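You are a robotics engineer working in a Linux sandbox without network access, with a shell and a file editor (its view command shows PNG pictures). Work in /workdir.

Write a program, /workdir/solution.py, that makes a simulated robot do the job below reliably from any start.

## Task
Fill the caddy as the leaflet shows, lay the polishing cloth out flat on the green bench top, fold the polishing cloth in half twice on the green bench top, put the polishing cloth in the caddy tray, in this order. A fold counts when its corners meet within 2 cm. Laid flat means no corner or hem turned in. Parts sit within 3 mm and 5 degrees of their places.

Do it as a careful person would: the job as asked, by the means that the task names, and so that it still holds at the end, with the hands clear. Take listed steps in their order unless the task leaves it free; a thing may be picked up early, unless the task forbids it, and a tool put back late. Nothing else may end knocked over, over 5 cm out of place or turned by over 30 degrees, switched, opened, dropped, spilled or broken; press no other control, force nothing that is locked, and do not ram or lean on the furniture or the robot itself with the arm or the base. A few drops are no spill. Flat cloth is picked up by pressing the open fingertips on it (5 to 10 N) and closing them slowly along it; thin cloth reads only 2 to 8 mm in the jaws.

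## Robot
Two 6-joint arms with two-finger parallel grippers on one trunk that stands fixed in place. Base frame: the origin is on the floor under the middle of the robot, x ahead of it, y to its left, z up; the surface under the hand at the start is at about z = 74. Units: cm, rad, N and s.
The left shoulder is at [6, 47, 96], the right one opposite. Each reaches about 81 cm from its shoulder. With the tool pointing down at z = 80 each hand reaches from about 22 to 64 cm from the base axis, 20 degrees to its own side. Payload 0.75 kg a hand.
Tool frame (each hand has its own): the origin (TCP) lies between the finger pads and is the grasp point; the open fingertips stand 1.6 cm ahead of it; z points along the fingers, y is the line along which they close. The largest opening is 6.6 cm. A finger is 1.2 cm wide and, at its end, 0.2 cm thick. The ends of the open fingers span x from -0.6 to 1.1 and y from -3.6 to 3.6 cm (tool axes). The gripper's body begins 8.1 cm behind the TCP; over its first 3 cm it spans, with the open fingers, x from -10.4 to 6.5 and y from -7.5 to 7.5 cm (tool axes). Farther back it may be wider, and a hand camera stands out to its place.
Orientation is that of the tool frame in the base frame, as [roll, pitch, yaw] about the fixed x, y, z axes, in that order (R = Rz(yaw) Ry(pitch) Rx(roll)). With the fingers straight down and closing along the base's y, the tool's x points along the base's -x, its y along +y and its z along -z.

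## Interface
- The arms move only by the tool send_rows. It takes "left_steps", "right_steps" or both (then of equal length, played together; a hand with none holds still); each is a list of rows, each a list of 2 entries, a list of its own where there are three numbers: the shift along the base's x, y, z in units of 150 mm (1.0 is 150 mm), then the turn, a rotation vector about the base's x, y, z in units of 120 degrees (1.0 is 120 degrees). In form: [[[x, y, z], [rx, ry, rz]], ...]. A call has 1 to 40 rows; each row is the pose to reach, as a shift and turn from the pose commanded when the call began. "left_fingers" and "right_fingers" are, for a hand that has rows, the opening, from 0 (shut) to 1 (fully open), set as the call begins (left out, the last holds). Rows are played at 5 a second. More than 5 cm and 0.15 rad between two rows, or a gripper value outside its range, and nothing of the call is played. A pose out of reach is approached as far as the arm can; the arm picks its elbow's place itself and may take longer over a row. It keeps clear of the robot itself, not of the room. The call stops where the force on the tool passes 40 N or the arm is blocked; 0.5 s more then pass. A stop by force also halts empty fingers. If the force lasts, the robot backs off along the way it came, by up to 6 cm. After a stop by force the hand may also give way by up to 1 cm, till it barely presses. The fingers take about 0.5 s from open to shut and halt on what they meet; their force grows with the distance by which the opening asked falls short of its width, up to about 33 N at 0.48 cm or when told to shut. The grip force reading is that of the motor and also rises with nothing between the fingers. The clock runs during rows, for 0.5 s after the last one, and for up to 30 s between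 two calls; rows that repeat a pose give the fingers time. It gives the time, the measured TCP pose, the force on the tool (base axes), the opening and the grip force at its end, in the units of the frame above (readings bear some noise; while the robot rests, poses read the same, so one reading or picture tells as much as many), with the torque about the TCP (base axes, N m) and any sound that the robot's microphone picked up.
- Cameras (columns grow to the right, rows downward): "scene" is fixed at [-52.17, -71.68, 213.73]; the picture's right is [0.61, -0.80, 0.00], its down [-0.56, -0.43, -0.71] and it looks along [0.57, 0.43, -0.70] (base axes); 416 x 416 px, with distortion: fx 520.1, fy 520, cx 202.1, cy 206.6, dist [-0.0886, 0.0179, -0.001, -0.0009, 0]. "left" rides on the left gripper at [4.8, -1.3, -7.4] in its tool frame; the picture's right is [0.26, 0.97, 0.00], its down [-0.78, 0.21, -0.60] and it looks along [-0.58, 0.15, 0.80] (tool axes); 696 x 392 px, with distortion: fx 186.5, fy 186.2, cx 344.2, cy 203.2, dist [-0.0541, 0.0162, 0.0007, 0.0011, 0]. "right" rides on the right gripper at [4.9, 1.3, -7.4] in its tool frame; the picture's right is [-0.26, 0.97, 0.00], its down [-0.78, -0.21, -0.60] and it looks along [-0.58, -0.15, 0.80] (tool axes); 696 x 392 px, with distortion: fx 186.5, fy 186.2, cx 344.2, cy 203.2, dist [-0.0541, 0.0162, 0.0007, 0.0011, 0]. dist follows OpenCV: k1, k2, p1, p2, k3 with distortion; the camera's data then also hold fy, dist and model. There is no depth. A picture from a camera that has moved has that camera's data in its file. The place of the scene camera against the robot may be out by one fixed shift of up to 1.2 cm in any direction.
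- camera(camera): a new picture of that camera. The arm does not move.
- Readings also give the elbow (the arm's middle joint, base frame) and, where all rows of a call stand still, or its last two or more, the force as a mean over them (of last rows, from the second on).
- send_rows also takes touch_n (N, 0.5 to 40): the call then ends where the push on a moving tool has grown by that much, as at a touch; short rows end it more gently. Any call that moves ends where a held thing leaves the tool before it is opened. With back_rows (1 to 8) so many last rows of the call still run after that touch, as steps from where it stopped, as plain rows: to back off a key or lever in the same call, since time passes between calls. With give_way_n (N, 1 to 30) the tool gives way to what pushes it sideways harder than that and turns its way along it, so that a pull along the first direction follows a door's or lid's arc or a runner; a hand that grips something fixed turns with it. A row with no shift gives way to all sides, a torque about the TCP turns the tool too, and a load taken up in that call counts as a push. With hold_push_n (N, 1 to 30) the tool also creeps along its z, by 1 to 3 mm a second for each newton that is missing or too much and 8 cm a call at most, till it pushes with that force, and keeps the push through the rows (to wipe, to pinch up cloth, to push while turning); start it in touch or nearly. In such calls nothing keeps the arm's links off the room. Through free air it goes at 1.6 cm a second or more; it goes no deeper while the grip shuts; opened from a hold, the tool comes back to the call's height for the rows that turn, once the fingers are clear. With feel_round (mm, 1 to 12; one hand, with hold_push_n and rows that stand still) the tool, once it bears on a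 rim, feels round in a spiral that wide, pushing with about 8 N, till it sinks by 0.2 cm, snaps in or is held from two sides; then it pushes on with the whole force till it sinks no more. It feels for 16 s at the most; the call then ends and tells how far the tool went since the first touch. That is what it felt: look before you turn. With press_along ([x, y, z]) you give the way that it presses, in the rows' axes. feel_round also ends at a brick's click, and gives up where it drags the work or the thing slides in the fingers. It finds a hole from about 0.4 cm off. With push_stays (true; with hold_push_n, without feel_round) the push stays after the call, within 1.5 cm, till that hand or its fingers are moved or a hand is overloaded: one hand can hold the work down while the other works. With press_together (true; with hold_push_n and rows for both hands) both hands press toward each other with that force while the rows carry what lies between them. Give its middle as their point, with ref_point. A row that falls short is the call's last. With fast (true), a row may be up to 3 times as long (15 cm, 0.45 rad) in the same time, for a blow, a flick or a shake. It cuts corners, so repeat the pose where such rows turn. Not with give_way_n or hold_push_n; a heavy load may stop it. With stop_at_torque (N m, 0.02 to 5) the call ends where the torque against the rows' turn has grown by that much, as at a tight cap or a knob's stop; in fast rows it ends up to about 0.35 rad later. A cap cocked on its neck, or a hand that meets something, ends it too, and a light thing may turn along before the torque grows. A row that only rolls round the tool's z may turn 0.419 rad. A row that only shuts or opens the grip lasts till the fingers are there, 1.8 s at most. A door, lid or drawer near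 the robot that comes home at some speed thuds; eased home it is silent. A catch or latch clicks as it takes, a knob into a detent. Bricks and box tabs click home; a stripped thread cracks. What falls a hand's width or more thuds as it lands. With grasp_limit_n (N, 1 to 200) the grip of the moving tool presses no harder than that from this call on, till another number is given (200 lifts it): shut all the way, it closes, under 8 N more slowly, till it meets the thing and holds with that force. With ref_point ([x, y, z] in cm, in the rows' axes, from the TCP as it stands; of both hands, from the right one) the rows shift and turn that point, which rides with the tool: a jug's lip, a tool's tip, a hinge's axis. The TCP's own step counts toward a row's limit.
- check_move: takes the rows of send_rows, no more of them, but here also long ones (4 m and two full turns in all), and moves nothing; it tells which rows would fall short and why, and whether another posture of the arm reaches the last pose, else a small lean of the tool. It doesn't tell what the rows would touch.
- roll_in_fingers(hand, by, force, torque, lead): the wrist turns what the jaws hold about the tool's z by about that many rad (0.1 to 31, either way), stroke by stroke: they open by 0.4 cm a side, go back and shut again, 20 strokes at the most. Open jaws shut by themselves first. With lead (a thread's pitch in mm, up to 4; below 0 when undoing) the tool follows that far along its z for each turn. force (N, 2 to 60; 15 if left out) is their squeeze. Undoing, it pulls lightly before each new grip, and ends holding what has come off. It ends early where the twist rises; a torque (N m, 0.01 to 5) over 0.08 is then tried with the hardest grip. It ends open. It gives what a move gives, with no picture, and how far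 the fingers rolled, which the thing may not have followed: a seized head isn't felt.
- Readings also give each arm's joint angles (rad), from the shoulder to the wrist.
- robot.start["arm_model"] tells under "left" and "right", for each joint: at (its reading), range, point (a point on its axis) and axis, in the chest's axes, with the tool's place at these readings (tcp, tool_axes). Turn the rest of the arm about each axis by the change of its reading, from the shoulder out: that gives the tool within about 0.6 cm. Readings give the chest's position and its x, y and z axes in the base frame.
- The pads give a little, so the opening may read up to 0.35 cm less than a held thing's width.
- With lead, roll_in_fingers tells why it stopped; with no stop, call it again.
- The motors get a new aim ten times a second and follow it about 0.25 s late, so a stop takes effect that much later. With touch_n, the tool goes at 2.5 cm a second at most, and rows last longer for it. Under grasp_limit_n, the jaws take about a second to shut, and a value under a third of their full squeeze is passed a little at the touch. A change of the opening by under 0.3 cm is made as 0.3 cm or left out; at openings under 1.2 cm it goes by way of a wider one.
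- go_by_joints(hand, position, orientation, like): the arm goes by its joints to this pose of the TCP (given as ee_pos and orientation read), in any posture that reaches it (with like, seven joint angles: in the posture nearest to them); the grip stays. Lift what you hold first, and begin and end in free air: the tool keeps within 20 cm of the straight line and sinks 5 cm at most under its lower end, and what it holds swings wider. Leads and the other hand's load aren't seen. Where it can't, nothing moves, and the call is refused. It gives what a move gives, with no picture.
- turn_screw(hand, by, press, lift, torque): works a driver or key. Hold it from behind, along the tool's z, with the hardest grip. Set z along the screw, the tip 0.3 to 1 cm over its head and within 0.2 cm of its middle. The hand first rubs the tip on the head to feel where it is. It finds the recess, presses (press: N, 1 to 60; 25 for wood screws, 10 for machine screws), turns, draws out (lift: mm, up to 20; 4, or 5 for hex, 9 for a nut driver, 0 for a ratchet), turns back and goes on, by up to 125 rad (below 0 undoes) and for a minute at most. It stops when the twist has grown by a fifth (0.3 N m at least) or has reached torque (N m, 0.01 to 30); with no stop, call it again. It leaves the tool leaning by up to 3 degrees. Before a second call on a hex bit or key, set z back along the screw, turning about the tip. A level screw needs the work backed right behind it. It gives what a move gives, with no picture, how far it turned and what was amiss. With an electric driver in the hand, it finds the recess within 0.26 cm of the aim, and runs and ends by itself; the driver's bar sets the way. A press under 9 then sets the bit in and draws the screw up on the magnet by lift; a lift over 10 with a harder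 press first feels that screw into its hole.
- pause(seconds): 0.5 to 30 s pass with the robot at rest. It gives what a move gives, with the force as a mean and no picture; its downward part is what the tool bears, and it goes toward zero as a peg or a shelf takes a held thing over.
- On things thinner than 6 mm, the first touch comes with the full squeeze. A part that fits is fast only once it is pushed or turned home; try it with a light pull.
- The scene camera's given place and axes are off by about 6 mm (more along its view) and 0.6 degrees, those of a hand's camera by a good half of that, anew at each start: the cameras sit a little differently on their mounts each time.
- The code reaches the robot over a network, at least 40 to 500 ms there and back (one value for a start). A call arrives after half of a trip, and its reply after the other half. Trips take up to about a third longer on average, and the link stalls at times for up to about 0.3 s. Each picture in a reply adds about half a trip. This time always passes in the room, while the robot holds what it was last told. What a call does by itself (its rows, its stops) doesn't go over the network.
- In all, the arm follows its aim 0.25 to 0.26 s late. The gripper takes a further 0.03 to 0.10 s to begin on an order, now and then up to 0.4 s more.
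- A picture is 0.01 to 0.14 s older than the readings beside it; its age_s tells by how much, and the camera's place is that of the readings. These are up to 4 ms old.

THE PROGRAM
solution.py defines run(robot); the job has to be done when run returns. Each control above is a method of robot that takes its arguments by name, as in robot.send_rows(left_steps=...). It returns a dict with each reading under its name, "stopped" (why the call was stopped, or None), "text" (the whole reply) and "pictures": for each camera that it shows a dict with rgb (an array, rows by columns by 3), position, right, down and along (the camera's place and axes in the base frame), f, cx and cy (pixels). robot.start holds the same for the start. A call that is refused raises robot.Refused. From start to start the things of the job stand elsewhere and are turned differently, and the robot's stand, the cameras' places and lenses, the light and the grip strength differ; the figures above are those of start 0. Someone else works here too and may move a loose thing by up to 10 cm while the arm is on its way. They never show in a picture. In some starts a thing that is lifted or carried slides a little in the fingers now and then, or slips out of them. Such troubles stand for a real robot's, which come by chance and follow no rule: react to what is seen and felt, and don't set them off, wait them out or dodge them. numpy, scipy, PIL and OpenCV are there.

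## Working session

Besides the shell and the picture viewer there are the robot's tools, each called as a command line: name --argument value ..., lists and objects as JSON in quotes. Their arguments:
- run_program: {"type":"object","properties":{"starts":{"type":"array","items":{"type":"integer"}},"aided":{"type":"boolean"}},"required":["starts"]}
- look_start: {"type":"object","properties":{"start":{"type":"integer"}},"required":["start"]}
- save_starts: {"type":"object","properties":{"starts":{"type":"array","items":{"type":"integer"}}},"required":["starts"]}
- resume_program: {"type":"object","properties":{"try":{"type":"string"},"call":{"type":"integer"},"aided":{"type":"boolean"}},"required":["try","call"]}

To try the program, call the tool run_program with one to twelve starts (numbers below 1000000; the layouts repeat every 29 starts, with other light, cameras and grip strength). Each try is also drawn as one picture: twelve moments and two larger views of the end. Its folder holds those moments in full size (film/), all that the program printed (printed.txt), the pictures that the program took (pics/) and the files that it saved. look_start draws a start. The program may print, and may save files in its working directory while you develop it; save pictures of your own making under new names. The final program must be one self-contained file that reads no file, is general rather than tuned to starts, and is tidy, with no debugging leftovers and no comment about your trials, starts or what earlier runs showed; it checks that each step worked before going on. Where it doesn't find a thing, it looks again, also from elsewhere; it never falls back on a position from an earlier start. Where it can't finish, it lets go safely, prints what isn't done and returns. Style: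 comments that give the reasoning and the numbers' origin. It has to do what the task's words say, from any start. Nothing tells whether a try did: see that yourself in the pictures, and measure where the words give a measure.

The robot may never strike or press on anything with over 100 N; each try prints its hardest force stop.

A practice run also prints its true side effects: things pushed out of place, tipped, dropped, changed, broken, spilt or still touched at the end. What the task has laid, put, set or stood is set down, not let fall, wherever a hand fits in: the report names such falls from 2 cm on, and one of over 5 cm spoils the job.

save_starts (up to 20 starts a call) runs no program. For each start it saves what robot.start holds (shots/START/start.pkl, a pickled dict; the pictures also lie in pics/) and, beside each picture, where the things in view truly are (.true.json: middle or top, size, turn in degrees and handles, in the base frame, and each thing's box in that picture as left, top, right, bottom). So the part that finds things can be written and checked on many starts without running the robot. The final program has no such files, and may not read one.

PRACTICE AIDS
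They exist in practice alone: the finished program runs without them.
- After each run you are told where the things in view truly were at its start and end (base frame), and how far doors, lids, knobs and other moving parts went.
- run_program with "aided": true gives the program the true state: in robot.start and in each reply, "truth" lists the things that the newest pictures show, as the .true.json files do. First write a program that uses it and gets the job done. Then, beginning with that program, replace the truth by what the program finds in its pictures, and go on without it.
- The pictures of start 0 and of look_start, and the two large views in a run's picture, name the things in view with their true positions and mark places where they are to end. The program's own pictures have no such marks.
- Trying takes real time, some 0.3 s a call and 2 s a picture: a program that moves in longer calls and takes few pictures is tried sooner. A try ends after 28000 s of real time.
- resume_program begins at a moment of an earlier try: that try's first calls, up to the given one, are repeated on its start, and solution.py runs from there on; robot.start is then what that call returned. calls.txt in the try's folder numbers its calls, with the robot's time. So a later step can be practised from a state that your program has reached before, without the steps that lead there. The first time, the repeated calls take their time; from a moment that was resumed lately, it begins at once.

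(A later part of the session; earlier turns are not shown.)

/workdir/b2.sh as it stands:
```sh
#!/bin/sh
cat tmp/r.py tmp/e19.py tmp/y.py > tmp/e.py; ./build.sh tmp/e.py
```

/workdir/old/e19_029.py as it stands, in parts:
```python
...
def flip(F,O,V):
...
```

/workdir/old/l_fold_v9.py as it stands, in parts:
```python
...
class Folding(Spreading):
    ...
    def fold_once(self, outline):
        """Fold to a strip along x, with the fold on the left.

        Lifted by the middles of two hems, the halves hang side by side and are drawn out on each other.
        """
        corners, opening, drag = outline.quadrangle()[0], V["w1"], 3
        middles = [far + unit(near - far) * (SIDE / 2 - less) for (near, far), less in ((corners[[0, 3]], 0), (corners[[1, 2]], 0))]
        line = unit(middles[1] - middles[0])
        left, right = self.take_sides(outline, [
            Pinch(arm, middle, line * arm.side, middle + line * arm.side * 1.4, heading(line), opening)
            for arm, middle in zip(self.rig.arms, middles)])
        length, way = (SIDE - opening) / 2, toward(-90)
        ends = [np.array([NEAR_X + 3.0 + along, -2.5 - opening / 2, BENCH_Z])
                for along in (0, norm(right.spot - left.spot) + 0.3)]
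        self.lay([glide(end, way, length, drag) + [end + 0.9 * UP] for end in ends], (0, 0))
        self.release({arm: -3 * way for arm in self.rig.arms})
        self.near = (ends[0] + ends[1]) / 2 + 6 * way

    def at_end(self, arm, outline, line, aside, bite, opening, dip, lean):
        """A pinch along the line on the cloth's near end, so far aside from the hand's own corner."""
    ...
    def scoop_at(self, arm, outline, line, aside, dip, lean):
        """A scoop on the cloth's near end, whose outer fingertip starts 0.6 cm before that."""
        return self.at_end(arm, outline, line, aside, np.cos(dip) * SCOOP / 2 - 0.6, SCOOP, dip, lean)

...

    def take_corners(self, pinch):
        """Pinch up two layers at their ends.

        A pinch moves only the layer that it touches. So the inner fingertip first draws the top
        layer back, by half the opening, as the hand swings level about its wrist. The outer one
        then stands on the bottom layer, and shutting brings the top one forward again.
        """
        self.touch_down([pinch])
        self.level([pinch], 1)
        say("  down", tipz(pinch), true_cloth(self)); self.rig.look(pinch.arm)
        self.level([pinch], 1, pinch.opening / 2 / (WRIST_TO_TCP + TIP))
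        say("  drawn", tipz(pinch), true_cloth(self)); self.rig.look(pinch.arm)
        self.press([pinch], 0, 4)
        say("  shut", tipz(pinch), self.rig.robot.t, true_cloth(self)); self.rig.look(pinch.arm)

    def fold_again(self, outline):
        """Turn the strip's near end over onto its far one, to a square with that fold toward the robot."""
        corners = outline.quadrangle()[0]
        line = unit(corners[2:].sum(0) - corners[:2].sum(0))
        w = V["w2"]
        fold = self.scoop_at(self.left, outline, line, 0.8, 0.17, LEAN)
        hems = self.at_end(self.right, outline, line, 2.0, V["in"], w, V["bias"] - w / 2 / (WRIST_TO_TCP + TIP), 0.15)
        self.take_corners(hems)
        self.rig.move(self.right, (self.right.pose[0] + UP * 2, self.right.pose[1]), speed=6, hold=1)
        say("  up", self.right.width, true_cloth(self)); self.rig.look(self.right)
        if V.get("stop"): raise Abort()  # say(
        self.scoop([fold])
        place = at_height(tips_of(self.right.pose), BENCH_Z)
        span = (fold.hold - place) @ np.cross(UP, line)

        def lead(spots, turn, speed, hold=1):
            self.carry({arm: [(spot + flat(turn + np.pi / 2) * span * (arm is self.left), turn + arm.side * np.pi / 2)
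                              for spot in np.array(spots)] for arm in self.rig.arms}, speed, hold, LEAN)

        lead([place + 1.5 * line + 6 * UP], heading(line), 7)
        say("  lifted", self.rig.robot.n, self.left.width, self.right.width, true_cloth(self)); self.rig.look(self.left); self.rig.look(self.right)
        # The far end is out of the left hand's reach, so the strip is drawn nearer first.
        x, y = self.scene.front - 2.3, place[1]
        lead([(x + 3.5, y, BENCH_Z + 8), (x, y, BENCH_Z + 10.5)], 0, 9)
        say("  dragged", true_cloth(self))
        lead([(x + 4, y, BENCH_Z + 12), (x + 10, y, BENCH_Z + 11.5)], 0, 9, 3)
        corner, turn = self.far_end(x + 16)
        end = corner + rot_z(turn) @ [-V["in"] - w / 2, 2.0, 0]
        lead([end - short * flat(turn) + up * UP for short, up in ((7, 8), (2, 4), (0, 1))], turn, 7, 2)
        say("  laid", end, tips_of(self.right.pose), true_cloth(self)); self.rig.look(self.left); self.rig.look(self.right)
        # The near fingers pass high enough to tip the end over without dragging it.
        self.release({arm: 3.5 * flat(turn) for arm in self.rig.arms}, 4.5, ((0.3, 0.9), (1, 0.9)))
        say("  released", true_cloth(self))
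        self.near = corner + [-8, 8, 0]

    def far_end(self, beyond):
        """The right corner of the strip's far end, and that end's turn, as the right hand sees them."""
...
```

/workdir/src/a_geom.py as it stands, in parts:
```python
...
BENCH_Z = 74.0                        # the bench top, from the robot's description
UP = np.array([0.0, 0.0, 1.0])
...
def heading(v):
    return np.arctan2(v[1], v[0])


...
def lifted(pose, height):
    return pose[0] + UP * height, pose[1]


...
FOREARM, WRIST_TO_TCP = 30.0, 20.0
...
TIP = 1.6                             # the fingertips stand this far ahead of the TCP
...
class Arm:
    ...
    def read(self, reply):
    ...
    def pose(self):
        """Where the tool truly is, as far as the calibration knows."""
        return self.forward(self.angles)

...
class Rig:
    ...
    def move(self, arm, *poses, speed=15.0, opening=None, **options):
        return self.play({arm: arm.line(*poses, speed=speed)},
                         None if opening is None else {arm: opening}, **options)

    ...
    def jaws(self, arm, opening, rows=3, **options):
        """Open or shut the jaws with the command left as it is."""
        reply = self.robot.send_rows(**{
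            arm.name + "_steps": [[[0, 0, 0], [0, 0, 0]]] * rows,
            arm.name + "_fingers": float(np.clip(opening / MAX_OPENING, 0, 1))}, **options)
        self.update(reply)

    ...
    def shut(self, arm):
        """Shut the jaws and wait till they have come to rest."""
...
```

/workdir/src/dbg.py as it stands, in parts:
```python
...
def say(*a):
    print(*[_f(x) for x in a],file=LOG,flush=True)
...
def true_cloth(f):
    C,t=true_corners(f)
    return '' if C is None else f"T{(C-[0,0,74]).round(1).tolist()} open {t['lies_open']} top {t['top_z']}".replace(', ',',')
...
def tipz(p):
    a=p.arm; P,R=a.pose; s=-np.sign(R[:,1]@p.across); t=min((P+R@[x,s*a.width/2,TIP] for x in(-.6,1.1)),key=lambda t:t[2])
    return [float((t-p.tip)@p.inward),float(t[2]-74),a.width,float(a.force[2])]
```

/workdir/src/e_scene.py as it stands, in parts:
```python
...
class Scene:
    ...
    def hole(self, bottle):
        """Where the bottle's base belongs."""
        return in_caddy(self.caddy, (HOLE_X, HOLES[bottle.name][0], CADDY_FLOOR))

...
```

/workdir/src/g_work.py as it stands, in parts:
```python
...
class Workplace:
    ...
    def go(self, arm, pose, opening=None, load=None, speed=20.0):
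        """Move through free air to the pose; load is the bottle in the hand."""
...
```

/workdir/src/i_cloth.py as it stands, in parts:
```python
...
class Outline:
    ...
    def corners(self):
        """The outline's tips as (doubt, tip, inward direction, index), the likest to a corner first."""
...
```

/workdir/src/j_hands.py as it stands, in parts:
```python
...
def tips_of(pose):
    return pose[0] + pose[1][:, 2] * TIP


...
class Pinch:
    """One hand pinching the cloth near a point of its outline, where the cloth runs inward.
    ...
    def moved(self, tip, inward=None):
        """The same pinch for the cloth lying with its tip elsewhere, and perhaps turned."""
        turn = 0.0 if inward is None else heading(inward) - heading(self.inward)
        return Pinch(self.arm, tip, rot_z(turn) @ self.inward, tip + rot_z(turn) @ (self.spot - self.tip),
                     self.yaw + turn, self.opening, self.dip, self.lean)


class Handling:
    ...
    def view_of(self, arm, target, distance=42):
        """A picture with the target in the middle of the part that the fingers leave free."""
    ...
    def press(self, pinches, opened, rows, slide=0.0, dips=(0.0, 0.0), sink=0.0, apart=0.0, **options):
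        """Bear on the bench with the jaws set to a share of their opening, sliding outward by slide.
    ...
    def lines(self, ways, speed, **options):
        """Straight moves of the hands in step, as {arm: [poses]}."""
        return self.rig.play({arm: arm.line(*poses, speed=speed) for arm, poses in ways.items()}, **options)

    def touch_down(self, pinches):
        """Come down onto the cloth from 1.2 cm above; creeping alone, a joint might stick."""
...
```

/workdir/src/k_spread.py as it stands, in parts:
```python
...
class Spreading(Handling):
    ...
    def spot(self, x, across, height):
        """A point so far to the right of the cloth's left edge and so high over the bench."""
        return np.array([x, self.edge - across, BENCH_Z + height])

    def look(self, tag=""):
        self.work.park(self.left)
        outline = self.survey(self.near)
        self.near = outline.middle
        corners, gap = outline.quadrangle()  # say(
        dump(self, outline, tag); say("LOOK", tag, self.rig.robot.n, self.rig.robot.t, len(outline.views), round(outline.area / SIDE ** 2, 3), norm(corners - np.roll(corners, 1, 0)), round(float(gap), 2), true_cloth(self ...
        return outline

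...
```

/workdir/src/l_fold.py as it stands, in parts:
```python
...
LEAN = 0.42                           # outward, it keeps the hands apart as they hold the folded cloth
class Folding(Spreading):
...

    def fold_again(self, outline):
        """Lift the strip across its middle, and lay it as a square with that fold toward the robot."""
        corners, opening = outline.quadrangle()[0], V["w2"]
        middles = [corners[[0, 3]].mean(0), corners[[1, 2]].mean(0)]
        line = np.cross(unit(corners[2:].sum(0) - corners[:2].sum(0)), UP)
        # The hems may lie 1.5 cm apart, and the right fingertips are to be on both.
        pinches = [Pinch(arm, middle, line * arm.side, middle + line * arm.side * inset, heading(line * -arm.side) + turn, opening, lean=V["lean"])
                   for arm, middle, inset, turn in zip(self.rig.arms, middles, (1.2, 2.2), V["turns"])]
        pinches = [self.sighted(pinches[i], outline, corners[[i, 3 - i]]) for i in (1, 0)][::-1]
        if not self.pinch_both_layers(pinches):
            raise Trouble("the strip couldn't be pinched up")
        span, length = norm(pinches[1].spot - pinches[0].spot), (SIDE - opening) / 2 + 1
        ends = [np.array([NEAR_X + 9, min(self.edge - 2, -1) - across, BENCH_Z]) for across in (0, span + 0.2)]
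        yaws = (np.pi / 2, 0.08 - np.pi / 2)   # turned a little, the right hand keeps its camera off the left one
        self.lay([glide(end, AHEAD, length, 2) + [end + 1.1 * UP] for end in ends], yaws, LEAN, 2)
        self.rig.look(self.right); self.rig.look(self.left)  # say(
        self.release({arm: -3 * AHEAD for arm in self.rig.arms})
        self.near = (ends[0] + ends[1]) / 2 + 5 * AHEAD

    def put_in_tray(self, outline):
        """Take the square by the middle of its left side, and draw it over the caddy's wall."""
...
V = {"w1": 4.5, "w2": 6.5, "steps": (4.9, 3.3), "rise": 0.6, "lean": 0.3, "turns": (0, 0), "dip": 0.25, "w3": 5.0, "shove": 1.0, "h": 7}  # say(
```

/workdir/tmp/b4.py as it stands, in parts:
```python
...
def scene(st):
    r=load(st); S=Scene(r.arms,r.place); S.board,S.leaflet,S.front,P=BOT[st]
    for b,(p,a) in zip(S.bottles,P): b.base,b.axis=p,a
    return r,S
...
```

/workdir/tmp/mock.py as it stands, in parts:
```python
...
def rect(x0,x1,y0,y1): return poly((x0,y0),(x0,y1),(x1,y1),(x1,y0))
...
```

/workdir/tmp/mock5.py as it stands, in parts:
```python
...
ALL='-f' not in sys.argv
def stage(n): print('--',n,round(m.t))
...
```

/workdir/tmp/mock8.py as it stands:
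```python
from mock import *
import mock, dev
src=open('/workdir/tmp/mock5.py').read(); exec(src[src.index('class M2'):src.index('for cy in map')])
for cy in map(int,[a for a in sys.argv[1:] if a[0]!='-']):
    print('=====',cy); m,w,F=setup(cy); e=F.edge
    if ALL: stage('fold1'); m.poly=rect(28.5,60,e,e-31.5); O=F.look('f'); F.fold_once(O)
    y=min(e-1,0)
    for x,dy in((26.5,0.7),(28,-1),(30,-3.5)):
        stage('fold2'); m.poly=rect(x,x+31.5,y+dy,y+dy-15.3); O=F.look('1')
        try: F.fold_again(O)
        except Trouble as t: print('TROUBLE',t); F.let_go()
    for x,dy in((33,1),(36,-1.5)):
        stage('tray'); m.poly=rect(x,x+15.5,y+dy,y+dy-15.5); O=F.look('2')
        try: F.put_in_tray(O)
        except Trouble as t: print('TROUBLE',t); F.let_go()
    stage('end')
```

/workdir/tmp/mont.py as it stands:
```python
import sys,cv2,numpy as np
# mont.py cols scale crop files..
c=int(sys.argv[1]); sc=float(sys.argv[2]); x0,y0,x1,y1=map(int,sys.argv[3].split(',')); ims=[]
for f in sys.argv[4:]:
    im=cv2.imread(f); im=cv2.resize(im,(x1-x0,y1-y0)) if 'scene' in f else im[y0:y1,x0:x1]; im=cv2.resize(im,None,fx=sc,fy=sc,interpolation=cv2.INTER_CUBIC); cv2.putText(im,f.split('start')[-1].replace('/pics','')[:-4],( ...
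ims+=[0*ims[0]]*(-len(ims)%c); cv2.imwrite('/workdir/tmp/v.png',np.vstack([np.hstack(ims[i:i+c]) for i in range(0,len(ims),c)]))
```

resume_program --try "034_start482" --call 149 --aided true

```text
start 482: the program ran to its end; ended at 376 s after 15 calls; force stops 0; side effects: polishing cloth is still touched; picture: runs/037_start482/film.png
truly, at the start (base frame, cm): lemon oil bottle middle [50.4, 42.7, 79.9], turned 168.0 degrees; paste wax jar middle [51.6, 35.4, 78.2], turned -148.0 degrees; nut lubricant stick middle [36.6, 48.6, 75.0], turned -3.0 degrees; lacquer gloss bottle middle [57.1, 50.9, 75.6], turned 176.0 degrees; string cleaner bottle middle [66.1, 36.6, 76.6], turned 118.0 degrees; polishing cloth middle [43.0, -33.9, 76.1], its own corners [[38.2, -29.5, 74.1], [34.2, -37.4, 74.4], [49.4, -34.6, 74.1], [48.4, -23.7, 74.1]], 21% lying open; green bench top top [64.8, -1.5, 74.0], turned 90.0 degrees; caddy tray top [40.3, 19.0, 74.6], turned -90.0 degrees; care caddy middle [44.3, 19.0, 75.6], turned -90.0 degrees; brown work board middle [45.9, 38.4, 74.6], turned -94.0 degrees; caddy leaflet middle [78.0, 25.5, 87.3], turned -92.0 degrees
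truly, at the end (base frame, cm): lemon oil bottle middle [50.4, 42.7, 79.9], turned 168.0 degrees; paste wax jar middle [51.6, 35.4, 78.2], turned -148.0 degrees; nut lubricant stick middle [36.6, 48.6, 75.0], turned -3.0 degrees; lacquer gloss bottle middle [57.1, 50.9, 75.6], turned 176.0 degrees; string cleaner bottle middle [66.1, 36.6, 76.6], turned 118.0 degrees; polishing cloth middle [45.9, -11.8, 74.8], its own corners [[60.6, -18.3, 74.1], [33.6, -19.1, 74.1], [33.5, -19.5, 74.2], [56.6, -20.7, 74.1]], 43% lying open; green bench top top [64.8, -1.5, 74.0], turned 90.0 degrees; caddy tray top [40.3, 19.0, 74.6], turned -90.0 degrees; brown work board middle [45.9, 38.4, 74.6], turned -94.0 degrees; care caddy middle [44.3, 19.0, 75.6], turned -90.0 degrees
```

resume_program --try "034_start482" --call 149 --aided true

```text
start 482: the program ran to its end; ended at 383 s after 20 calls; force stops 0; side effects: polishing cloth is still touched; picture: runs/038_start482/film.png
truly, at the start (base frame, cm): lemon oil bottle middle [50.4, 42.7, 79.9], turned 168.0 degrees; paste wax jar middle [51.6, 35.4, 78.2], turned -148.0 degrees; nut lubricant stick middle [36.6, 48.6, 75.0], turned -3.0 degrees; lacquer gloss bottle middle [57.1, 50.9, 75.6], turned 176.0 degrees; string cleaner bottle middle [66.1, 36.6, 76.6], turned 118.0 degrees; polishing cloth middle [43.0, -33.9, 76.1], its own corners [[38.2, -29.5, 74.1], [34.2, -37.4, 74.4], [49.4, -34.6, 74.1], [48.4, -23.7, 74.1]], 21% lying open; green bench top top [64.8, -1.5, 74.0], turned 90.0 degrees; caddy tray top [40.3, 19.0, 74.6], turned -90.0 degrees; care caddy middle [44.3, 19.0, 75.6], turned -90.0 degrees; brown work board middle [45.9, 38.4, 74.6], turned -94.0 degrees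; caddy leaflet middle [78.0, 25.5, 87.3], turned -92.0 degrees
truly, at the end (base frame, cm): lemon oil bottle middle [50.4, 42.7, 79.9], turned 168.0 degrees; paste wax jar middle [51.6, 35.4, 78.2], turned -148.0 degrees; nut lubricant stick middle [36.6, 48.6, 75.0], turned -3.0 degrees; lacquer gloss bottle middle [57.1, 50.9, 75.6], turned 176.0 degrees; string cleaner bottle middle [66.1, 36.6, 76.6], turned 118.0 degrees; polishing cloth middle [46.2, -12.0, 75.2], its own corners [[58.9, -19.5, 74.2], [36.3, -20.5, 74.1], [36.5, -21.1, 74.1], [56.6, -21.0, 74.1]], 42% lying open; green bench top top [64.8, -1.5, 74.0], turned 90.0 degrees; caddy tray top [40.3, 19.0, 74.6], turned -90.0 degrees; brown work board middle [45.9, 38.4, 74.6], turned -94.0 degrees; care caddy middle [44.3, 19.0, 75.6], turned -90.0 degrees
```

```bash
cd /workdir; cut -c1-200 runs/03[78]_start482/log.txt; python3 tmp/mont.py 3 0.9 90,0,600,392 $(ls runs/037_start482/pics/*right.png | tail -1) $(ls runs/038_start482/pics/*right.png | tail -2)
```

```text
TRIAL 45.5 6.5 22 [4.9, 3.3, 1.7, 0] 0.7 T[[61.3,-17.0,0.2],[29.8,-17.4,0.1],[29.8,-17.7,0.3],[61.1,-18.1,0.1]] open 0.51 top 75.6
   level [-0.01]
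   level [-0.17]
   step 4.96 23.0 368.9 T[[61.1,-17.1,0.1],[31.3,-17.9,0.1],[31.3,-18.2,0.2],[60.4,-18.2,0.1]] open 0.49 top 76.3
   step 3.4 24.6 370.3 T[[61.1,-17.1,0.2],[32.3,-18.2,0.1],[32.3,-18.5,0.2],[59.4,-18.6,0.1]] open 0.48 top 77.1
   step 1.89 23.9 371.6 T[[61.1,-17.1,0.2],[33.3,-18.4,0.1],[33.4,-18.7,0.2],[58.2,-19.2,0.1]] open 0.46 top 77.5
   step 0.41 24.8 373.9 T[[61.0,-17.2,0.1],[34.4,-18.5,0.1],[34.5,-18.8,0.2],[57.2,-19.2,0.1]] open 0.44 top 77.8
  up 0.37 T[[60.9,-17.4,0.1],[34.0,-18.5,0.1],[33.9,-18.9,0.2],[57.0,-19.9,0.1]] open 0.43 top 79.4
TRIAL 44 6.5 10 [4.9, 3.3, 1.7, 0] 0.7 T[[61.3,-17.0,0.2],[29.8,-17.4,0.1],[29.8,-17.7,0.3],[61.1,-18.1,0.1]] open 0.51 top 75.6
   level [1.84]
   level [0.54]
   level [0.04]
  seat [-2.88, 0.34, 6.51, 10.3]
  seeded [-1.41, 0.37, 6.47, 8.6] T[[61.2,-17.0,0.2],[32.3,-18.2,0.1],[32.2,-18.5,0.2],[61.0,-18.2,0.2]] open 0.48 top 76.0
   level [-2.03]
   level [-0.68]
   level [-0.28]
   step 4.77 11.6 375.1 T[[60.6,-17.6,0.1],[33.4,-18.6,0.1],[33.4,-19.0,0.2],[60.0,-18.7,0.1]] open 0.46 top 77.1
   step 3.26 11.5 376.9 T[[60.1,-18.0,0.1],[34.5,-19.1,0.1],[34.5,-19.5,0.2],[59.1,-19.2,0.1]] open 0.45 top 77.4
   step 1.7 2.1 378.3 T[[59.7,-18.4,0.1],[35.7,-19.6,0.1],[35.8,-19.9,0.1],[57.7,-19.3,0.3]] open 0.42 top 77.8
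   step 0.78 11.0 380.4 T[[59.6,-18.4,0.1],[36.5,-19.8,0.1],[36.7,-20.1,0.1],[57.6,-19.3,0.3]] open 0.41 top 77.8
  up 0.74 T[[59.3,-18.6,0.2],[36.6,-19.9,0.1],[36.9,-20.5,0.1],[57.0,-20.2,0.1]] open 0.42 top 80.5
```

View /workdir/tmp/v.png

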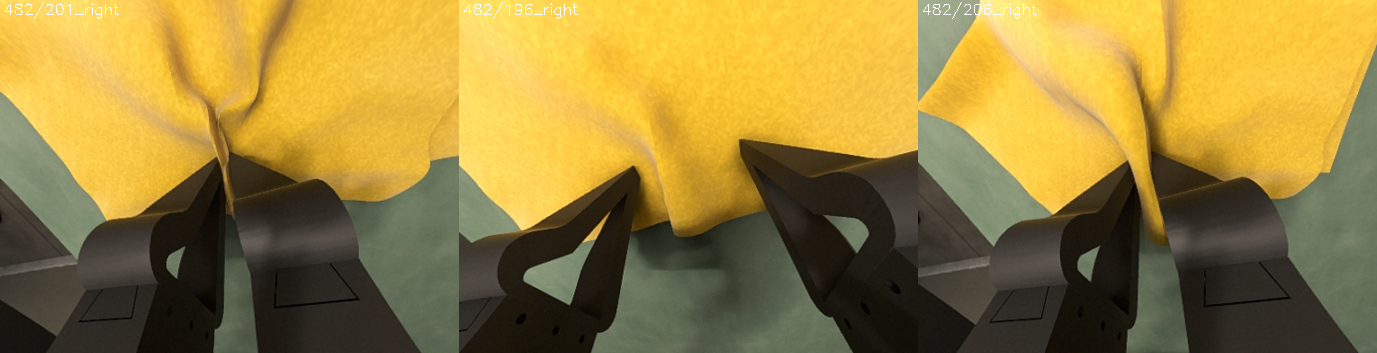

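```bash
cd /workdir
cp src/l_fold.py old/l_fold_midline.py; python3 - <<'E'
new=open('src/l_fold.py').read(); s=open('old/l_fold_v9.py').read()
s=s.replace("NEAR_X + 3.0 + along, -2.5 - opening / 2, BENCH_Z","NEAR_X + 3.0 + along, -2.5 - opening / 2, BENCH_Z")
a=s.index('    def take_corners'); b=s.index('    def fold_again')
s=s[:a]+'''    def take_corners(self, scoop):
        """Scoop up both layers beside their corners.

        A fingertip rides over a flat hem, and a pinch takes the top layer alone. But a fingertip
        that bears on the corners drags both along, and the hems before it rise as an arch.
        """
        arm, along = scoop.arm, np.cross(UP, scoop.inward)
        push = scoop.moved(scoop.tip + scoop.inward * (V["out"] + V["on"]))
        self.touch_down([push])
        self.press([push], 1, 4)
        say("  down", tipz(push), true_cloth(self)); self.rig.look(arm)
        self.press([push], 1, 5, apart=-V["drag"])
        say("  dragged", tipz(push), tips_of(arm.pose) - push.spot, true_cloth(self)); self.rig.look(arm)
        scoop = scoop.moved(scoop.tip + along * ((tips_of(arm.pose) - push.spot) @ along + V["ahead"]))
        self.lines({arm: [lifted(arm.pose, 3), lifted(scoop.pose, 3)]}, 9, hold=1); self.rig.look(arm)
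        self.touch_down([scoop]); self.press([scoop], 1, 3)
        say("  down", tipz(scoop), true_cloth(self)); self.rig.look(arm); self.rig.look(self.left)
        self.press([scoop], 0, 4)
        say("  shut", tipz(scoop), self.rig.robot.t, true_cloth(self)); self.rig.look(arm)

'''+s[b:]
s=s.replace('''        hems = self.at_end(self.right, outline, line, 2.0, V["in"], w, V["bias"] - w / 2 / (WRIST_TO_TCP + TIP), 0.15)
''','''        hems = self.at_end(self.right, outline, line, V["aside"], w / 2 - V["out"], w, V["dip2"], 0.15)
''')
s=s[:s.index('V = {')]+'V = {"w1": 4.5, "w2": 4.5, "in": 0.5, "aside": 1.4, "out": 1.0, "on": 1.2, "drag": 2.8, "ahead": 2.5, "dip2": 0.2, "dip": 0.25, "w3": 5.0, "shove": 1.0, "h": 7}  # say(\n'
open('src/l_fold.py','w').write(s)
E
cat > tmp/y.py <<'E'
def seat(w):
    for b in w.scene.bottles: b.base,b.axis,b.seated=w.scene.hole(b),UP,True
def experiment(w,F):
    V['stop']=1; F.near=F.spot(45,13,0); O=F.look('fold1')
    F.fold_again(O); O=F.look('fold2'); F.put_in_tray(O); F.view_of(F.left,[40,19,74],26)
E
./b2.sh; cd tmp; python3 - <<'E'
s=open('mock8.py').read()
s=s.replace("y=min(e-1,0)","y=-2.5; fe=F.far_end").replace("((26.5,0.7),(28,-1),(30,-3.5))","((28.6,0.7),(30,-1))[:1+ALL]").replace("        stage('fold2');","""        def far_end(b):
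            m.poly=rect(36,x+19.5,y+dy,y+dy-15.5); return fe(b)
        F.far_end=far_end
        stage('fold2');""")
open('mock8.py','w').write(s)
E
python3 mock8.py 19 -f | cut -c1-150 | head -30
```

```text
===== 19
-- fold2 4
  MOCK hands -0.0 [30.66 -8.18 92.16]
  MOCK hands -0.0 [29.48 -9.82 79.15]
  MOCK hands 0.5 [29.48 -9.82 78.55]
  MOCK hands 0.4 [29.48 -9.82 76.  ]
  MOCK hands 0.4 [29.48 -9.82 76.  ]
  MOCK hands 0.4 [29.48 -9.82 76.  ]
  MOCK hands 0.5 [29.48 -9.82 77.2 ]
  MOCK hands -1.4 [29.92 -2.54 77.36]
  MOCK hands -1.4 [29.92 -2.54 77.09]
  MOCK hands -1.0 [29.92 -2.54 76.01]
  MOCK hands -1.0 [29.92 -2.54 75.96]
  MOCK hands -1.0 [29.92 -2.54 75.71]
  MOCK hands -1.0 [29.92 -2.54 75.56]
  MOCK gap left 1.0 [29.92 -2.54 75.56]
  MOCK gap left 1.0 [29.92 -2.54 75.56]
  MOCK hands -1.0 [29.92 -2.54 75.56]
  MOCK hands -0.9 [29.43 -9.8  77.97]
  MOCK hands -0.0 [ 29.96 -10.11  81.8 ]
  MOCK hands -0.2 [ 32.1  -10.13  86.94]
  MOCK hands -1.0 [ 44.87 -14.01  76.44]
  MOCK hands -1.0 [44.83 -6.13 76.44]
  MOCK hands -1.0 [ 44.87 -14.01  76.44]
  MOCK hands -1.0 [ 45.45 -13.99  76.93]
-- tray 69
  MOCK hands 0.2 [49.45 -4.54 84.11]
-- tray 110
-- end 144
```

```bash
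cd /workdir; python3 - <<'E'
s=open('src/l_fold.py').read()
s=s.replace('''        fold = self.scoop_at(self.left, outline, line, 0.8, 0.17, LEAN)
''','')
s=s.replace('''        self.rig.move(self.right, (self.right.pose[0] + UP * 2, self.right.pose[1]), speed=6, hold=1)
''','''        self.rig.move(self.right, (self.right.pose[0] + UP * 2 + np.cross(line, UP) * V["drag"] - line, self.right.pose[1]), speed=6, hold=1)
''')
s=s.replace('''        self.scoop([fold])
''','''        fold = self.scoop_at(self.left, outline, line, 0.8, 0.17, LEAN)
        self.scoop([fold])
''')
s=s.replace('"aside": 1.4, "out": 1.0, "on": 1.2, "drag": 2.8, "ahead": 2.5','"aside": 1.1, "out": 1.0, "on": 1.0, "drag": 2.2, "ahead": 1.9')
open('src/l_fold.py','w').write(s)
E
./b2.sh; cd tmp; python3 mock8.py 19 -f | cut -c1-150 | head -12
```

```text
===== 19
-- fold2 4
  MOCK hands 1.6 [29.92 -2.54 77.81]
  MOCK hands 1.6 [29.92 -2.54 77.09]
  MOCK hands 1.8 [29.92 -2.54 76.01]
  MOCK hands 1.9 [29.92 -2.54 75.86]
  MOCK hands 1.9 [29.92 -2.54 75.81]
  MOCK hands 2.0 [29.92 -2.54 75.61]
  MOCK gap left 1.0 [29.92 -2.54 75.56]
  MOCK gap left 1.0 [29.92 -2.54 75.56]
-- tray 69
-- tray 110
```

resume_program --try "034_start482" --call 149 --aided true

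```text
start 482: the program ran to its end; ended at 386 s after 28 calls; force stops 0; side effects: polishing cloth is still touched; picture: runs/039_start482/film.png
truly, at the start (base frame, cm): lemon oil bottle middle [50.4, 42.7, 79.9], turned 168.0 degrees; paste wax jar middle [51.6, 35.4, 78.2], turned -148.0 degrees; nut lubricant stick middle [36.6, 48.6, 75.0], turned -3.0 degrees; lacquer gloss bottle middle [57.1, 50.9, 75.6], turned 176.0 degrees; string cleaner bottle middle [66.1, 36.6, 76.6], turned 118.0 degrees; polishing cloth middle [43.0, -33.9, 76.1], its own corners [[38.2, -29.5, 74.1], [34.2, -37.4, 74.4], [49.4, -34.6, 74.1], [48.4, -23.7, 74.1]], 21% lying open; green bench top top [64.8, -1.5, 74.0], turned 90.0 degrees; caddy tray top [40.3, 19.0, 74.6], turned -90.0 degrees; care caddy middle [44.3, 19.0, 75.6], turned -90.0 degrees; brown work board middle [45.9, 38.4, 74.6], turned -94.0 degrees; caddy leaflet middle [78.0, 25.5, 87.3], turned -92.0 degrees
truly, at the end (base frame, cm): lemon oil bottle middle [50.4, 42.7, 79.9], turned 168.0 degrees; paste wax jar middle [51.6, 35.4, 78.2], turned -148.0 degrees; nut lubricant stick middle [36.6, 48.6, 75.0], turned -3.0 degrees; lacquer gloss bottle middle [57.1, 50.9, 75.6], turned 176.0 degrees; string cleaner bottle middle [66.1, 36.6, 76.6], turned 118.0 degrees; polishing cloth middle [44.1, -12.0, 74.4], its own corners [[60.4, -17.8, 74.2], [29.4, -19.2, 76.8], [29.5, -19.5, 77.4], [60.0, -19.0, 74.3]], 49% lying open; green bench top top [64.8, -1.5, 74.0], turned 90.0 degrees; caddy tray top [40.3, 19.0, 74.6], turned -90.0 degrees; brown work board middle [45.9, 38.4, 74.6], turned -94.0 degrees; care caddy middle [44.3, 19.0, 75.6], turned -90.0 degrees
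```

```bash
cd /workdir; cut -c1-200 runs/039_start482/log.txt; python3 tmp/mont.py 3 1.4 170,60,500,330 $(ls runs/039_start482/pics/*right.png | tail -6)
```

```text
LOOK fold1 7 360.3 2 0.52 [31.98, 16.08, 31.8, 15.47] 0.78 T[[61.3,-17.0,0.2],[29.8,-17.4,0.1],[29.8,-17.7,0.3],[61.1,-18.1,0.1]] open 0.51 top 75.6
  end right 9 [0.4, -0.4] 0.9700000286102295 [30.62, -16.99, 74.2] 8.59 [0.92, 0.43, 2.15, -0.16, 0.32, 2.56]
  down [-0.77, 0.37, 4.55, 7.9] T[[61.3,-17.0,0.2],[30.0,-17.2,0.0],[30.0,-17.5,0.1],[61.1,-18.1,0.1]] open 0.51 top 75.6
  dragged [-0.24, 0.38, 4.48, 9.3] [0.68, 2.37, 0.73] T[[61.2,-17.0,0.2],[30.6,-15.3,0.0],[30.6,-15.6,0.1],[60.9,-18.3,0.3]] open 0.49 top 75.6
  down [-0.89, 0.16, 4.55, 14.1] T[[61.2,-17.0,0.2],[29.9,-16.4,0.1],[29.6,-16.2,0.2],[60.9,-18.3,0.3]] open 0.5 top 75.6
  shut [0.81, 0.4, 0.7, 11.7] 384.1 T[[61.2,-17.0,0.2],[30.0,-16.0,0.1],[29.7,-16.4,1.0],[60.9,-18.3,0.3]] open 0.5 top 75.6
  up 0.26 T[[60.7,-16.9,0.2],[29.8,-18.7,2.8],[29.9,-19.0,3.4],[60.4,-18.1,0.3]] open 0.49 top 77.4
```

View /workdir/tmp/v.png

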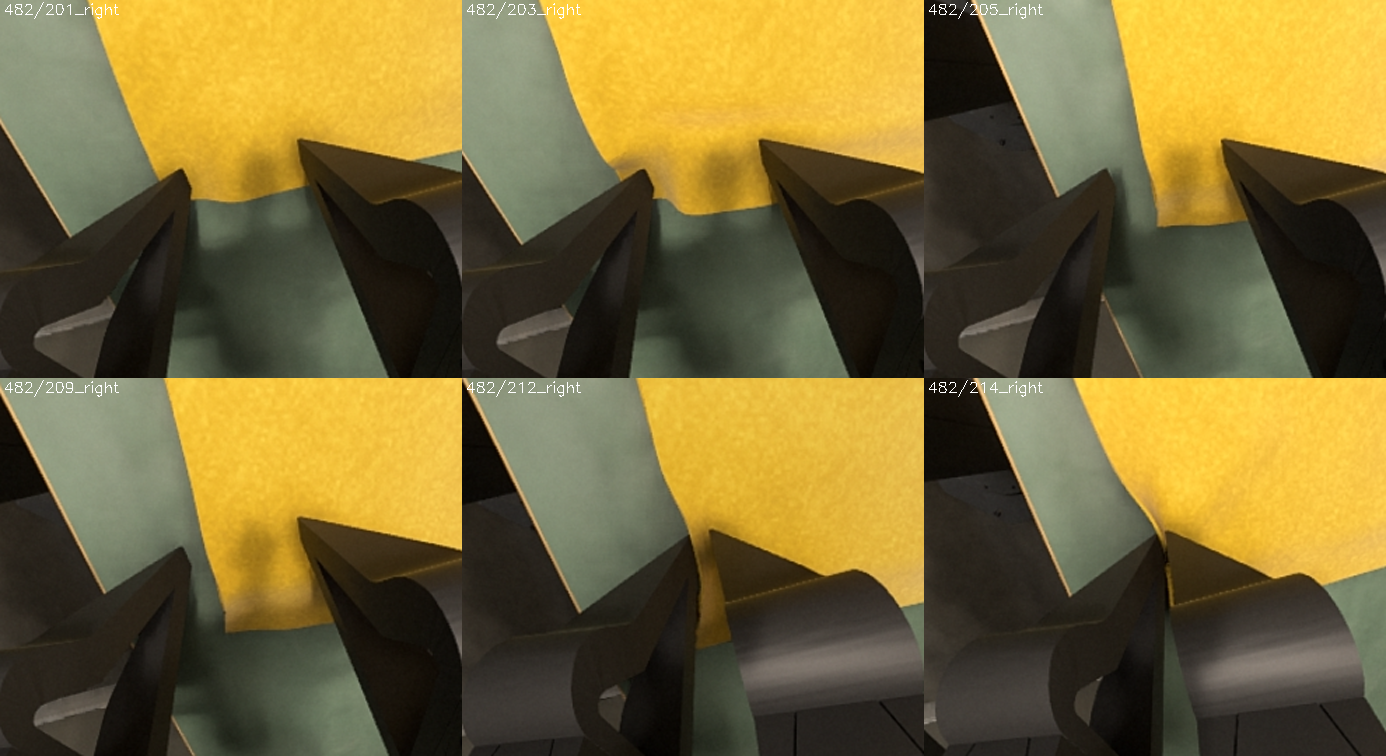

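```bash
cd /workdir; python3 - <<'E'
s=open('src/l_fold.py').read()
s=s.replace('[-V["in"] - w / 2, 2.0, 0]','[-V["in"], 3.0, 0]').replace('"in": 0.5','"in": 1.5').replace('np.cross(line, UP) * V["drag"] - line','np.cross(line, UP) * 1.5 - line')
open('src/l_fold.py','w').write(s)
E
sed -i "s/V\['stop'\]=1; //" tmp/y.py; ./b2.sh; cd tmp; python3 mock8.py 19 -f | cut -c1-150 | sort -k3 -n | head -5
```

```text
  MOCK gap left 1.0 [29.92 -2.54 75.56]
  MOCK gap left 1.0 [29.92 -2.54 75.56]
===== 19
  MOCK hands 0.9 [29.92 -2.54 77.09]
  MOCK hands 0.9 [29.92 -2.54 77.36]
```

resume_program --try "034_start482" --call 149 --aided true

```text
start 482: the program ran to its end; ended at 483 s after 82 calls; force stops 0; side effects: none; picture: runs/040_start482/film.png
truly, at the start (base frame, cm): lemon oil bottle middle [50.4, 42.7, 79.9], turned 168.0 degrees; paste wax jar middle [51.6, 35.4, 78.2], turned -148.0 degrees; nut lubricant stick middle [36.6, 48.6, 75.0], turned -3.0 degrees; lacquer gloss bottle middle [57.1, 50.9, 75.6], turned 176.0 degrees; string cleaner bottle middle [66.1, 36.6, 76.6], turned 118.0 degrees; polishing cloth middle [43.0, -33.9, 76.1], its own corners [[38.2, -29.5, 74.1], [34.2, -37.4, 74.4], [49.4, -34.6, 74.1], [48.4, -23.7, 74.1]], 21% lying open; green bench top top [64.8, -1.5, 74.0], turned 90.0 degrees; caddy tray top [40.3, 19.0, 74.6], turned -90.0 degrees; care caddy middle [44.3, 19.0, 75.6], turned -90.0 degrees; brown work board middle [45.9, 38.4, 74.6], turned -94.0 degrees; caddy leaflet middle [78.0, 25.5, 87.3], turned -92.0 degrees
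truly, at the end (base frame, cm): lemon oil bottle middle [50.4, 42.7, 79.9], turned 168.0 degrees; paste wax jar middle [51.6, 35.4, 78.2], turned -148.0 degrees; nut lubricant stick middle [36.6, 48.6, 75.0], turned -3.0 degrees; lacquer gloss bottle middle [57.1, 50.9, 75.6], turned 176.0 degrees; string cleaner bottle middle [66.1, 36.6, 76.6], turned 118.0 degrees; polishing cloth middle [39.0, 20.9, 75.1], its own corners [[47.1, 13.2, 74.7], [32.5, 26.9, 76.2], [47.5, 12.8, 76.2], [46.9, 13.2, 74.9]], 26% lying open; green bench top top [64.8, -1.5, 74.0], turned 90.0 degrees; caddy tray top [40.3, 19.0, 74.6], turned -90.0 degrees; care caddy middle [44.3, 19.0, 75.6], turned -90.0 degrees; brown work board middle [45.9, 38.4, 74.6], turned -94.0 degrees; caddy leaflet middle [78.0, 25.5, 87.3], turned -92.0 degrees
```

```bash
cd /workdir; cut -c1-200 runs/040_start482/log.txt; ls runs/040_start482/pics/*.png | xargs -n1 basename | tr '\n' ' '
```

```text
LOOK fold1 7 360.3 2 0.52 [32.06, 16.05, 31.79, 15.67] 0.76 T[[61.3,-17.0,0.2],[29.8,-17.4,0.1],[29.8,-17.7,0.3],[61.1,-18.1,0.1]] open 0.51 top 75.6
  end right 9 [0.4, -0.2] 0.9700000286102295 [30.63, -17.02, 74.2] 8.59 [0.92, 0.42, 2.15, -0.16, 0.32, 2.55]
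  down [-1.03, 0.37, 4.51, 7.2] T[[61.3,-17.0,0.2],[29.9,-17.3,0.0],[29.9,-17.6,0.1],[61.1,-18.1,0.1]] open 0.51 top 75.6
  dragged [-0.5, 0.39, 4.48, 9.1] [0.41, 2.25, 0.73] T[[61.2,-17.0,0.2],[30.6,-15.4,0.0],[30.5,-15.7,0.1],[61.0,-18.3,0.2]] open 0.49 top 76.9
  down [-0.99, 0.16, 4.51, 12.2] T[[61.2,-17.0,0.2],[29.9,-16.9,0.1],[29.7,-17.1,0.3],[61.0,-18.3,0.2]] open 0.51 top 75.6
  shut [0.85, 0.34, 0.52, 10.0] 385.8 T[[61.2,-17.0,0.2],[30.1,-16.5,0.1],[29.8,-16.4,0.4],[61.0,-18.3,0.2]] open 0.5 top 75.6
  up 0.18 T[[60.9,-16.9,0.1],[29.7,-18.0,0.1],[30.0,-18.2,1.7],[60.3,-18.1,0.1]] open 0.49 top 76.3
  end left 31 [-0.6, -1.8] 0.9599999785423279 [30.82, -2.88, 74.2] 25.78 [1.08, 0.73, 1.59, 0.22, 0.35, 2.41]
  down [[-0.73, 0.21, 4.51, 11.7]]
  step [[-0.37, 0.22, 3.55, 8.5]]
  step [[0.26, 0.2, 2.44, 16.5]]
  step [[0.59, 0.2, 1.55, 8.3]]
  shut [[1.15, 0.25, 0.67, 9.3]] 410.0
  lifted 40 0.18 0.18 T[[60.4,-16.4,0.1],[28.8,-16.1,0.1],[29.9,-18.0,4.7],[59.6,-17.8,0.2]] open 0.48 top 80.8
  dragged T[[50.4,-14.3,0.2],[21.3,-8.5,-1.9],[21.5,-18.2,8.8],[49.5,-15.7,0.2]] open 0.43 top 85.9
  far 46 [49.67, -2.48, 74.0] [49.86, -15.63, 74.0] T[[50.4,-14.3,0.2],[23.8,-5.7,-0.2],[32.4,-18.8,9.3],[49.5,-15.7,0.2]] open 0.37 top 86.2
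  laid [48.32, -12.66, 74.0] [48.33, -12.89, 74.89] T[[50.9,-13.9,0.1],[34.4,-2.6,1.3],[49.6,-15.7,0.3],[50.2,-15.5,0.1]] open 0.25 top 78.1
  released T[[50.6,-13.8,0.3],[36.1,-2.1,1.8],[50.7,-15.8,1.3],[50.2,-15.3,0.1]] open 0.27 top 77.9
LOOK fold2 55 442.9 1 0.27 [16.11, 16.14, 15.77, 16.39] 0.83 T[[50.6,-13.8,0.3],[36.1,-2.1,1.8],[50.7,-15.8,1.3],[50.2,-15.3,0.1]] open 0.27 top 77.9
  side 0.17 [43.39, -1.33, 74.2] 0.0 [0.85, 1.04, 0.88, 0.19, 1.04, 0.78]
  down [-0.41, 0.22, 5.07, 11.7]
  shoved [0.38, 0.24, 5.03, 7.1] T[[50.6,-13.8,0.3],[36.1,-2.1,1.8],[50.7,-15.8,1.3],[50.2,-15.3,0.1]] open 0.26 top 77.9
  shut [2.54, 0.45, 0.74, 9.6] T[[50.6,-14.0,0.3],[37.0,-1.0,1.8],[50.7,-16.1,1.2],[50.2,-15.5,0.1]] open 0.25 top 77.3
  up 0.41 T[[50.6,-14.0,0.3],[36.6,-1.3,2.4],[50.7,-16.0,1.3],[50.2,-15.4,0.1]] open 0.24 top 77.5
  drawn [39.85, 9.87, 80.64] T[[47.1,0.4,0.1],[32.2,9.7,8.1],[47.6,-0.5,1.4],[46.9,0.0,0.1]] open 0.21 top 82.4
  drawn [40.33, 15.65, 81.26] T[[47.2,5.5,0.1],[32.7,16.0,8.5],[47.8,4.5,0.8],[47.1,5.4,0.2]] open 0.21 top 83.0
  drawn [39.91, 26.17, 76.03] T[[47.1,13.9,0.7],[32.5,27.2,3.3],[47.5,13.5,2.2],[46.9,13.9,0.9]] open 0.24 top 78.0
  in tray T[[47.1,13.9,0.7],[32.3,27.4,2.2],[47.5,13.5,2.2],[46.9,13.9,0.9]] open 0.26 top 77.8
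185_right.png 186_left.png 187_right.png 190_right.png 192_right.png 194_right.png 201_right.png 203_right.png 205_right.png 210_right.png 211_left.png 213_right.png 215_right.png 217_left.png 228_left.png 229_right.png 233_right.png 234_left.png 236_left.png 237_right.png 244_right.png 246_left.png 252_left.png 254_left.png 256_left.png 258_left.png 261_scene.png 262_left.png 264_scene.png 265_left.png 267_scene.png 268_left.png 272_left.png 
```

```bash
cd /workdir; python3 tmp/mont.py 3 1.4 170,60,500,330 $(for n in 201 203 205 210 213 215; do echo runs/040_start482/pics/${n}_right.png; done)
```

```text
(no output)
```

View /workdir/tmp/v.png

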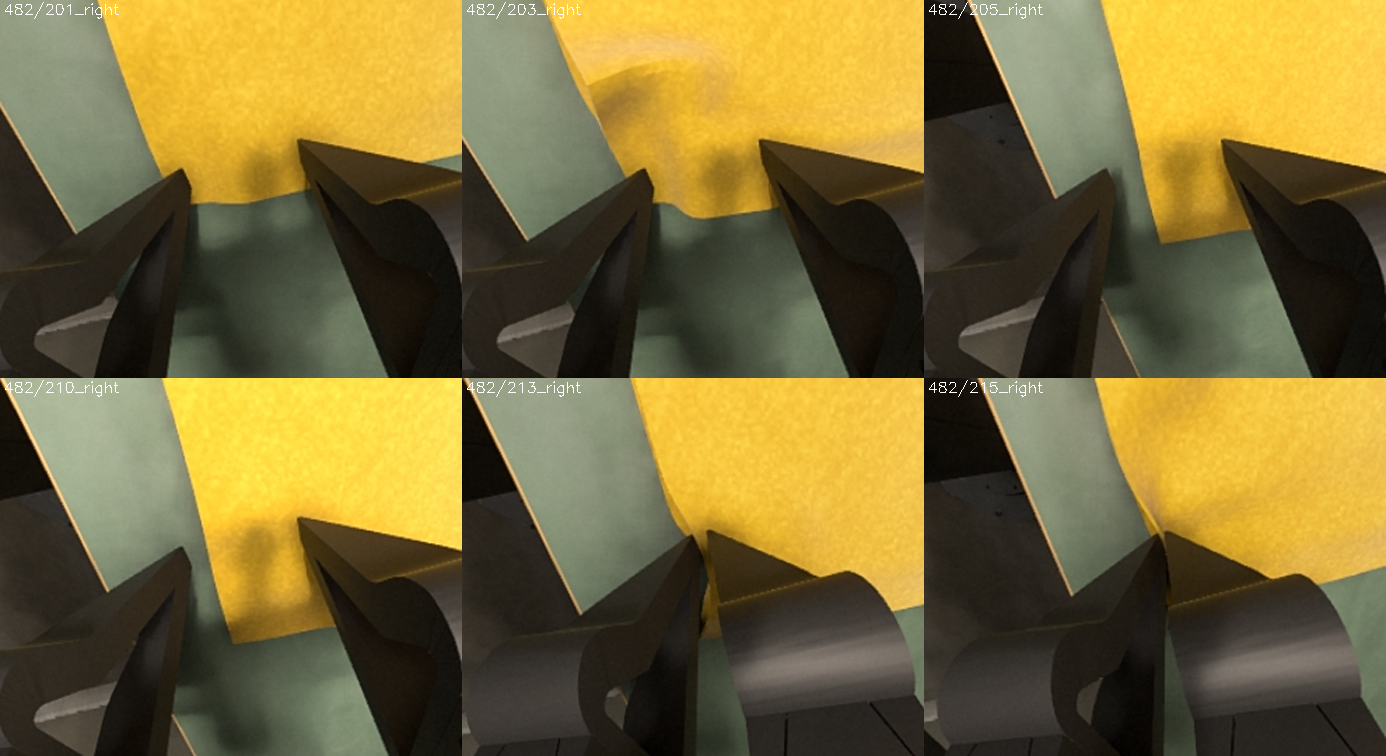

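```bash
cd /workdir; python3 - <<'E'
s=open('src/l_fold.py').read()
a=s.index('        arm, along = scoop.arm'); b=s.index('    def fold_again')
s=s[:a]+'''        arm, along = scoop.arm, np.cross(UP, scoop.inward)
        pleat = Pinch(arm, scoop.tip, along, scoop.tip + scoop.inward * V["on"] + along * V["wp"] / 2, heading(scoop.inward), V["wp"], V["dipp"])
        self.work.go(arm, lifted(pleat.pose, 4), opening=pleat.opening)
        self.touch_down([pleat])
        self.press([pleat], 1, 4)
        say("  down", tipz(pleat), true_cloth(self)); self.rig.look(arm)
        self.press([pleat], 1, 4, slide=-V["drag"])
        say("  dragged", tipz(pleat), true_cloth(self)); self.rig.look(arm)
        for share in V["shares"]:
            self.press([pleat], share, 2, sink=0.1)
            say("  step", tipz(pleat), true_cloth(self))
        self.rig.shut(arm); self.rig.look(arm)
        say("  creased", tipz(pleat), true_cloth(self))
        scoop = scoop.moved(scoop.tip + along * ((tips_of(arm.pose) - scoop.tip) @ along - V["ahead"]))
        self.lines({arm: [lifted(arm.pose, 0.8)]}, 5)
        self.rig.jaws(arm, 3.0)
        self.lines({arm: [lifted(arm.pose, 4)]}, 9); self.rig.look(arm)
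        say("  left", true_cloth(self))
        self.work.go(arm, lifted(scoop.pose, 4), opening=scoop.opening); self.rig.look(arm)
        self.touch_down([scoop]); self.press([scoop], 1, 3)
        say("  down", tipz(scoop), true_cloth(self)); self.rig.look(arm)
        self.press([scoop], 0, 4)
        say("  shut", tipz(scoop), self.rig.robot.t, true_cloth(self)); self.rig.look(arm)

'''+s[b:]
s=s.replace('"aside": 1.1, "out": 1.0, "on": 1.0, "drag": 2.2, "ahead": 1.9','"aside": 0.8, "out": 1.0, "on": 1.2, "drag": 1.0, "ahead": 0.4, "wp": 4.5, "dipp": 0.1, "shares": (0.66, 0.33, 0)')
open('src/l_fold.py','w').write(s)
E
sed -i "s/    F.near=F.spot(45,13,0)/    V['stop']=1; F.near=F.spot(45,13,0)/" tmp/y.py; ./b2.sh; cd tmp; python3 mock8.py 19 -f | cut -c1-150 | sort -k3 -n | head -7; grep -n "def go" -A22 ../src/g_work.py; grep -n "def shut" -A14 ../src/a_geom.py
```

```text
  MOCK gap left 1.0 [29.92 -2.54 75.56]
  MOCK gap left 1.0 [29.92 -2.54 75.56]
  MOCK straight right 1.3 [ 29.23 -15.21  79.85] [ 0.94  0.29  2.27 -0.    0.13  2.46]
===== 19
-- fold2 4
-- tray 85
-- tray 125
28:    def go(self, arm, pose, opening=None, load=None, speed=20.0):
29-        """Move through free air to the pose; load is the bottle in the hand."""
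30-        balls = hand_balls(max(arm.width, opening or 0))
31-        if load:
32-            balls = np.vstack([balls, load.balls()])
33-        poses = self.scene.route(arm, pose, balls, load) if self.scene else [pose]
34-        stopped = self.rig.swing(arm, *poses, opening=opening, speed=speed, hold=2)
35-        if stopped and norm(arm.pose[0] - pose[0]) > 1.5:
36-            raise Trouble(f"the {arm.name} hand was stopped on its way: {stopped}")
37-
38-    def park(self, arm):
39-        """Bring a hand up and to its own side, out of the other's way."""
40-        self.go(arm, (arm.shoulder + [30, 8 * arm.side, 4], tool(0.25 * arm.side)))
41-
42-    def views(self, arm, table):
43-        """The pictures from those of a table's views that the arm reaches, one at a time."""
44-        for (dx, dy), distance, turn, tilt, roll in table:
45-            target = at_height(self.scene.caddy[:2] + [dx, dy], BENCH_Z + 2)
46-            pose = aimed(target, distance, arm.bearing(target) + np.radians(turn), tilt, roll)
47-            if arm.reaches(pose):
48-                self.go(arm, pose, opening=0, speed=24)
49-                yield self.rig.look(arm)
50-
368:    def shut(self, arm):
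369-        """Shut the jaws and wait till they have come to rest."""
370-        self.jaws(arm, 0)
371-        for _ in range(8):
372-            before = arm.width
373-            self.jaws(arm, 0, rows=2)
374-            if before - arm.width < 0.03 and arm.grip > 6:
375-                break
```

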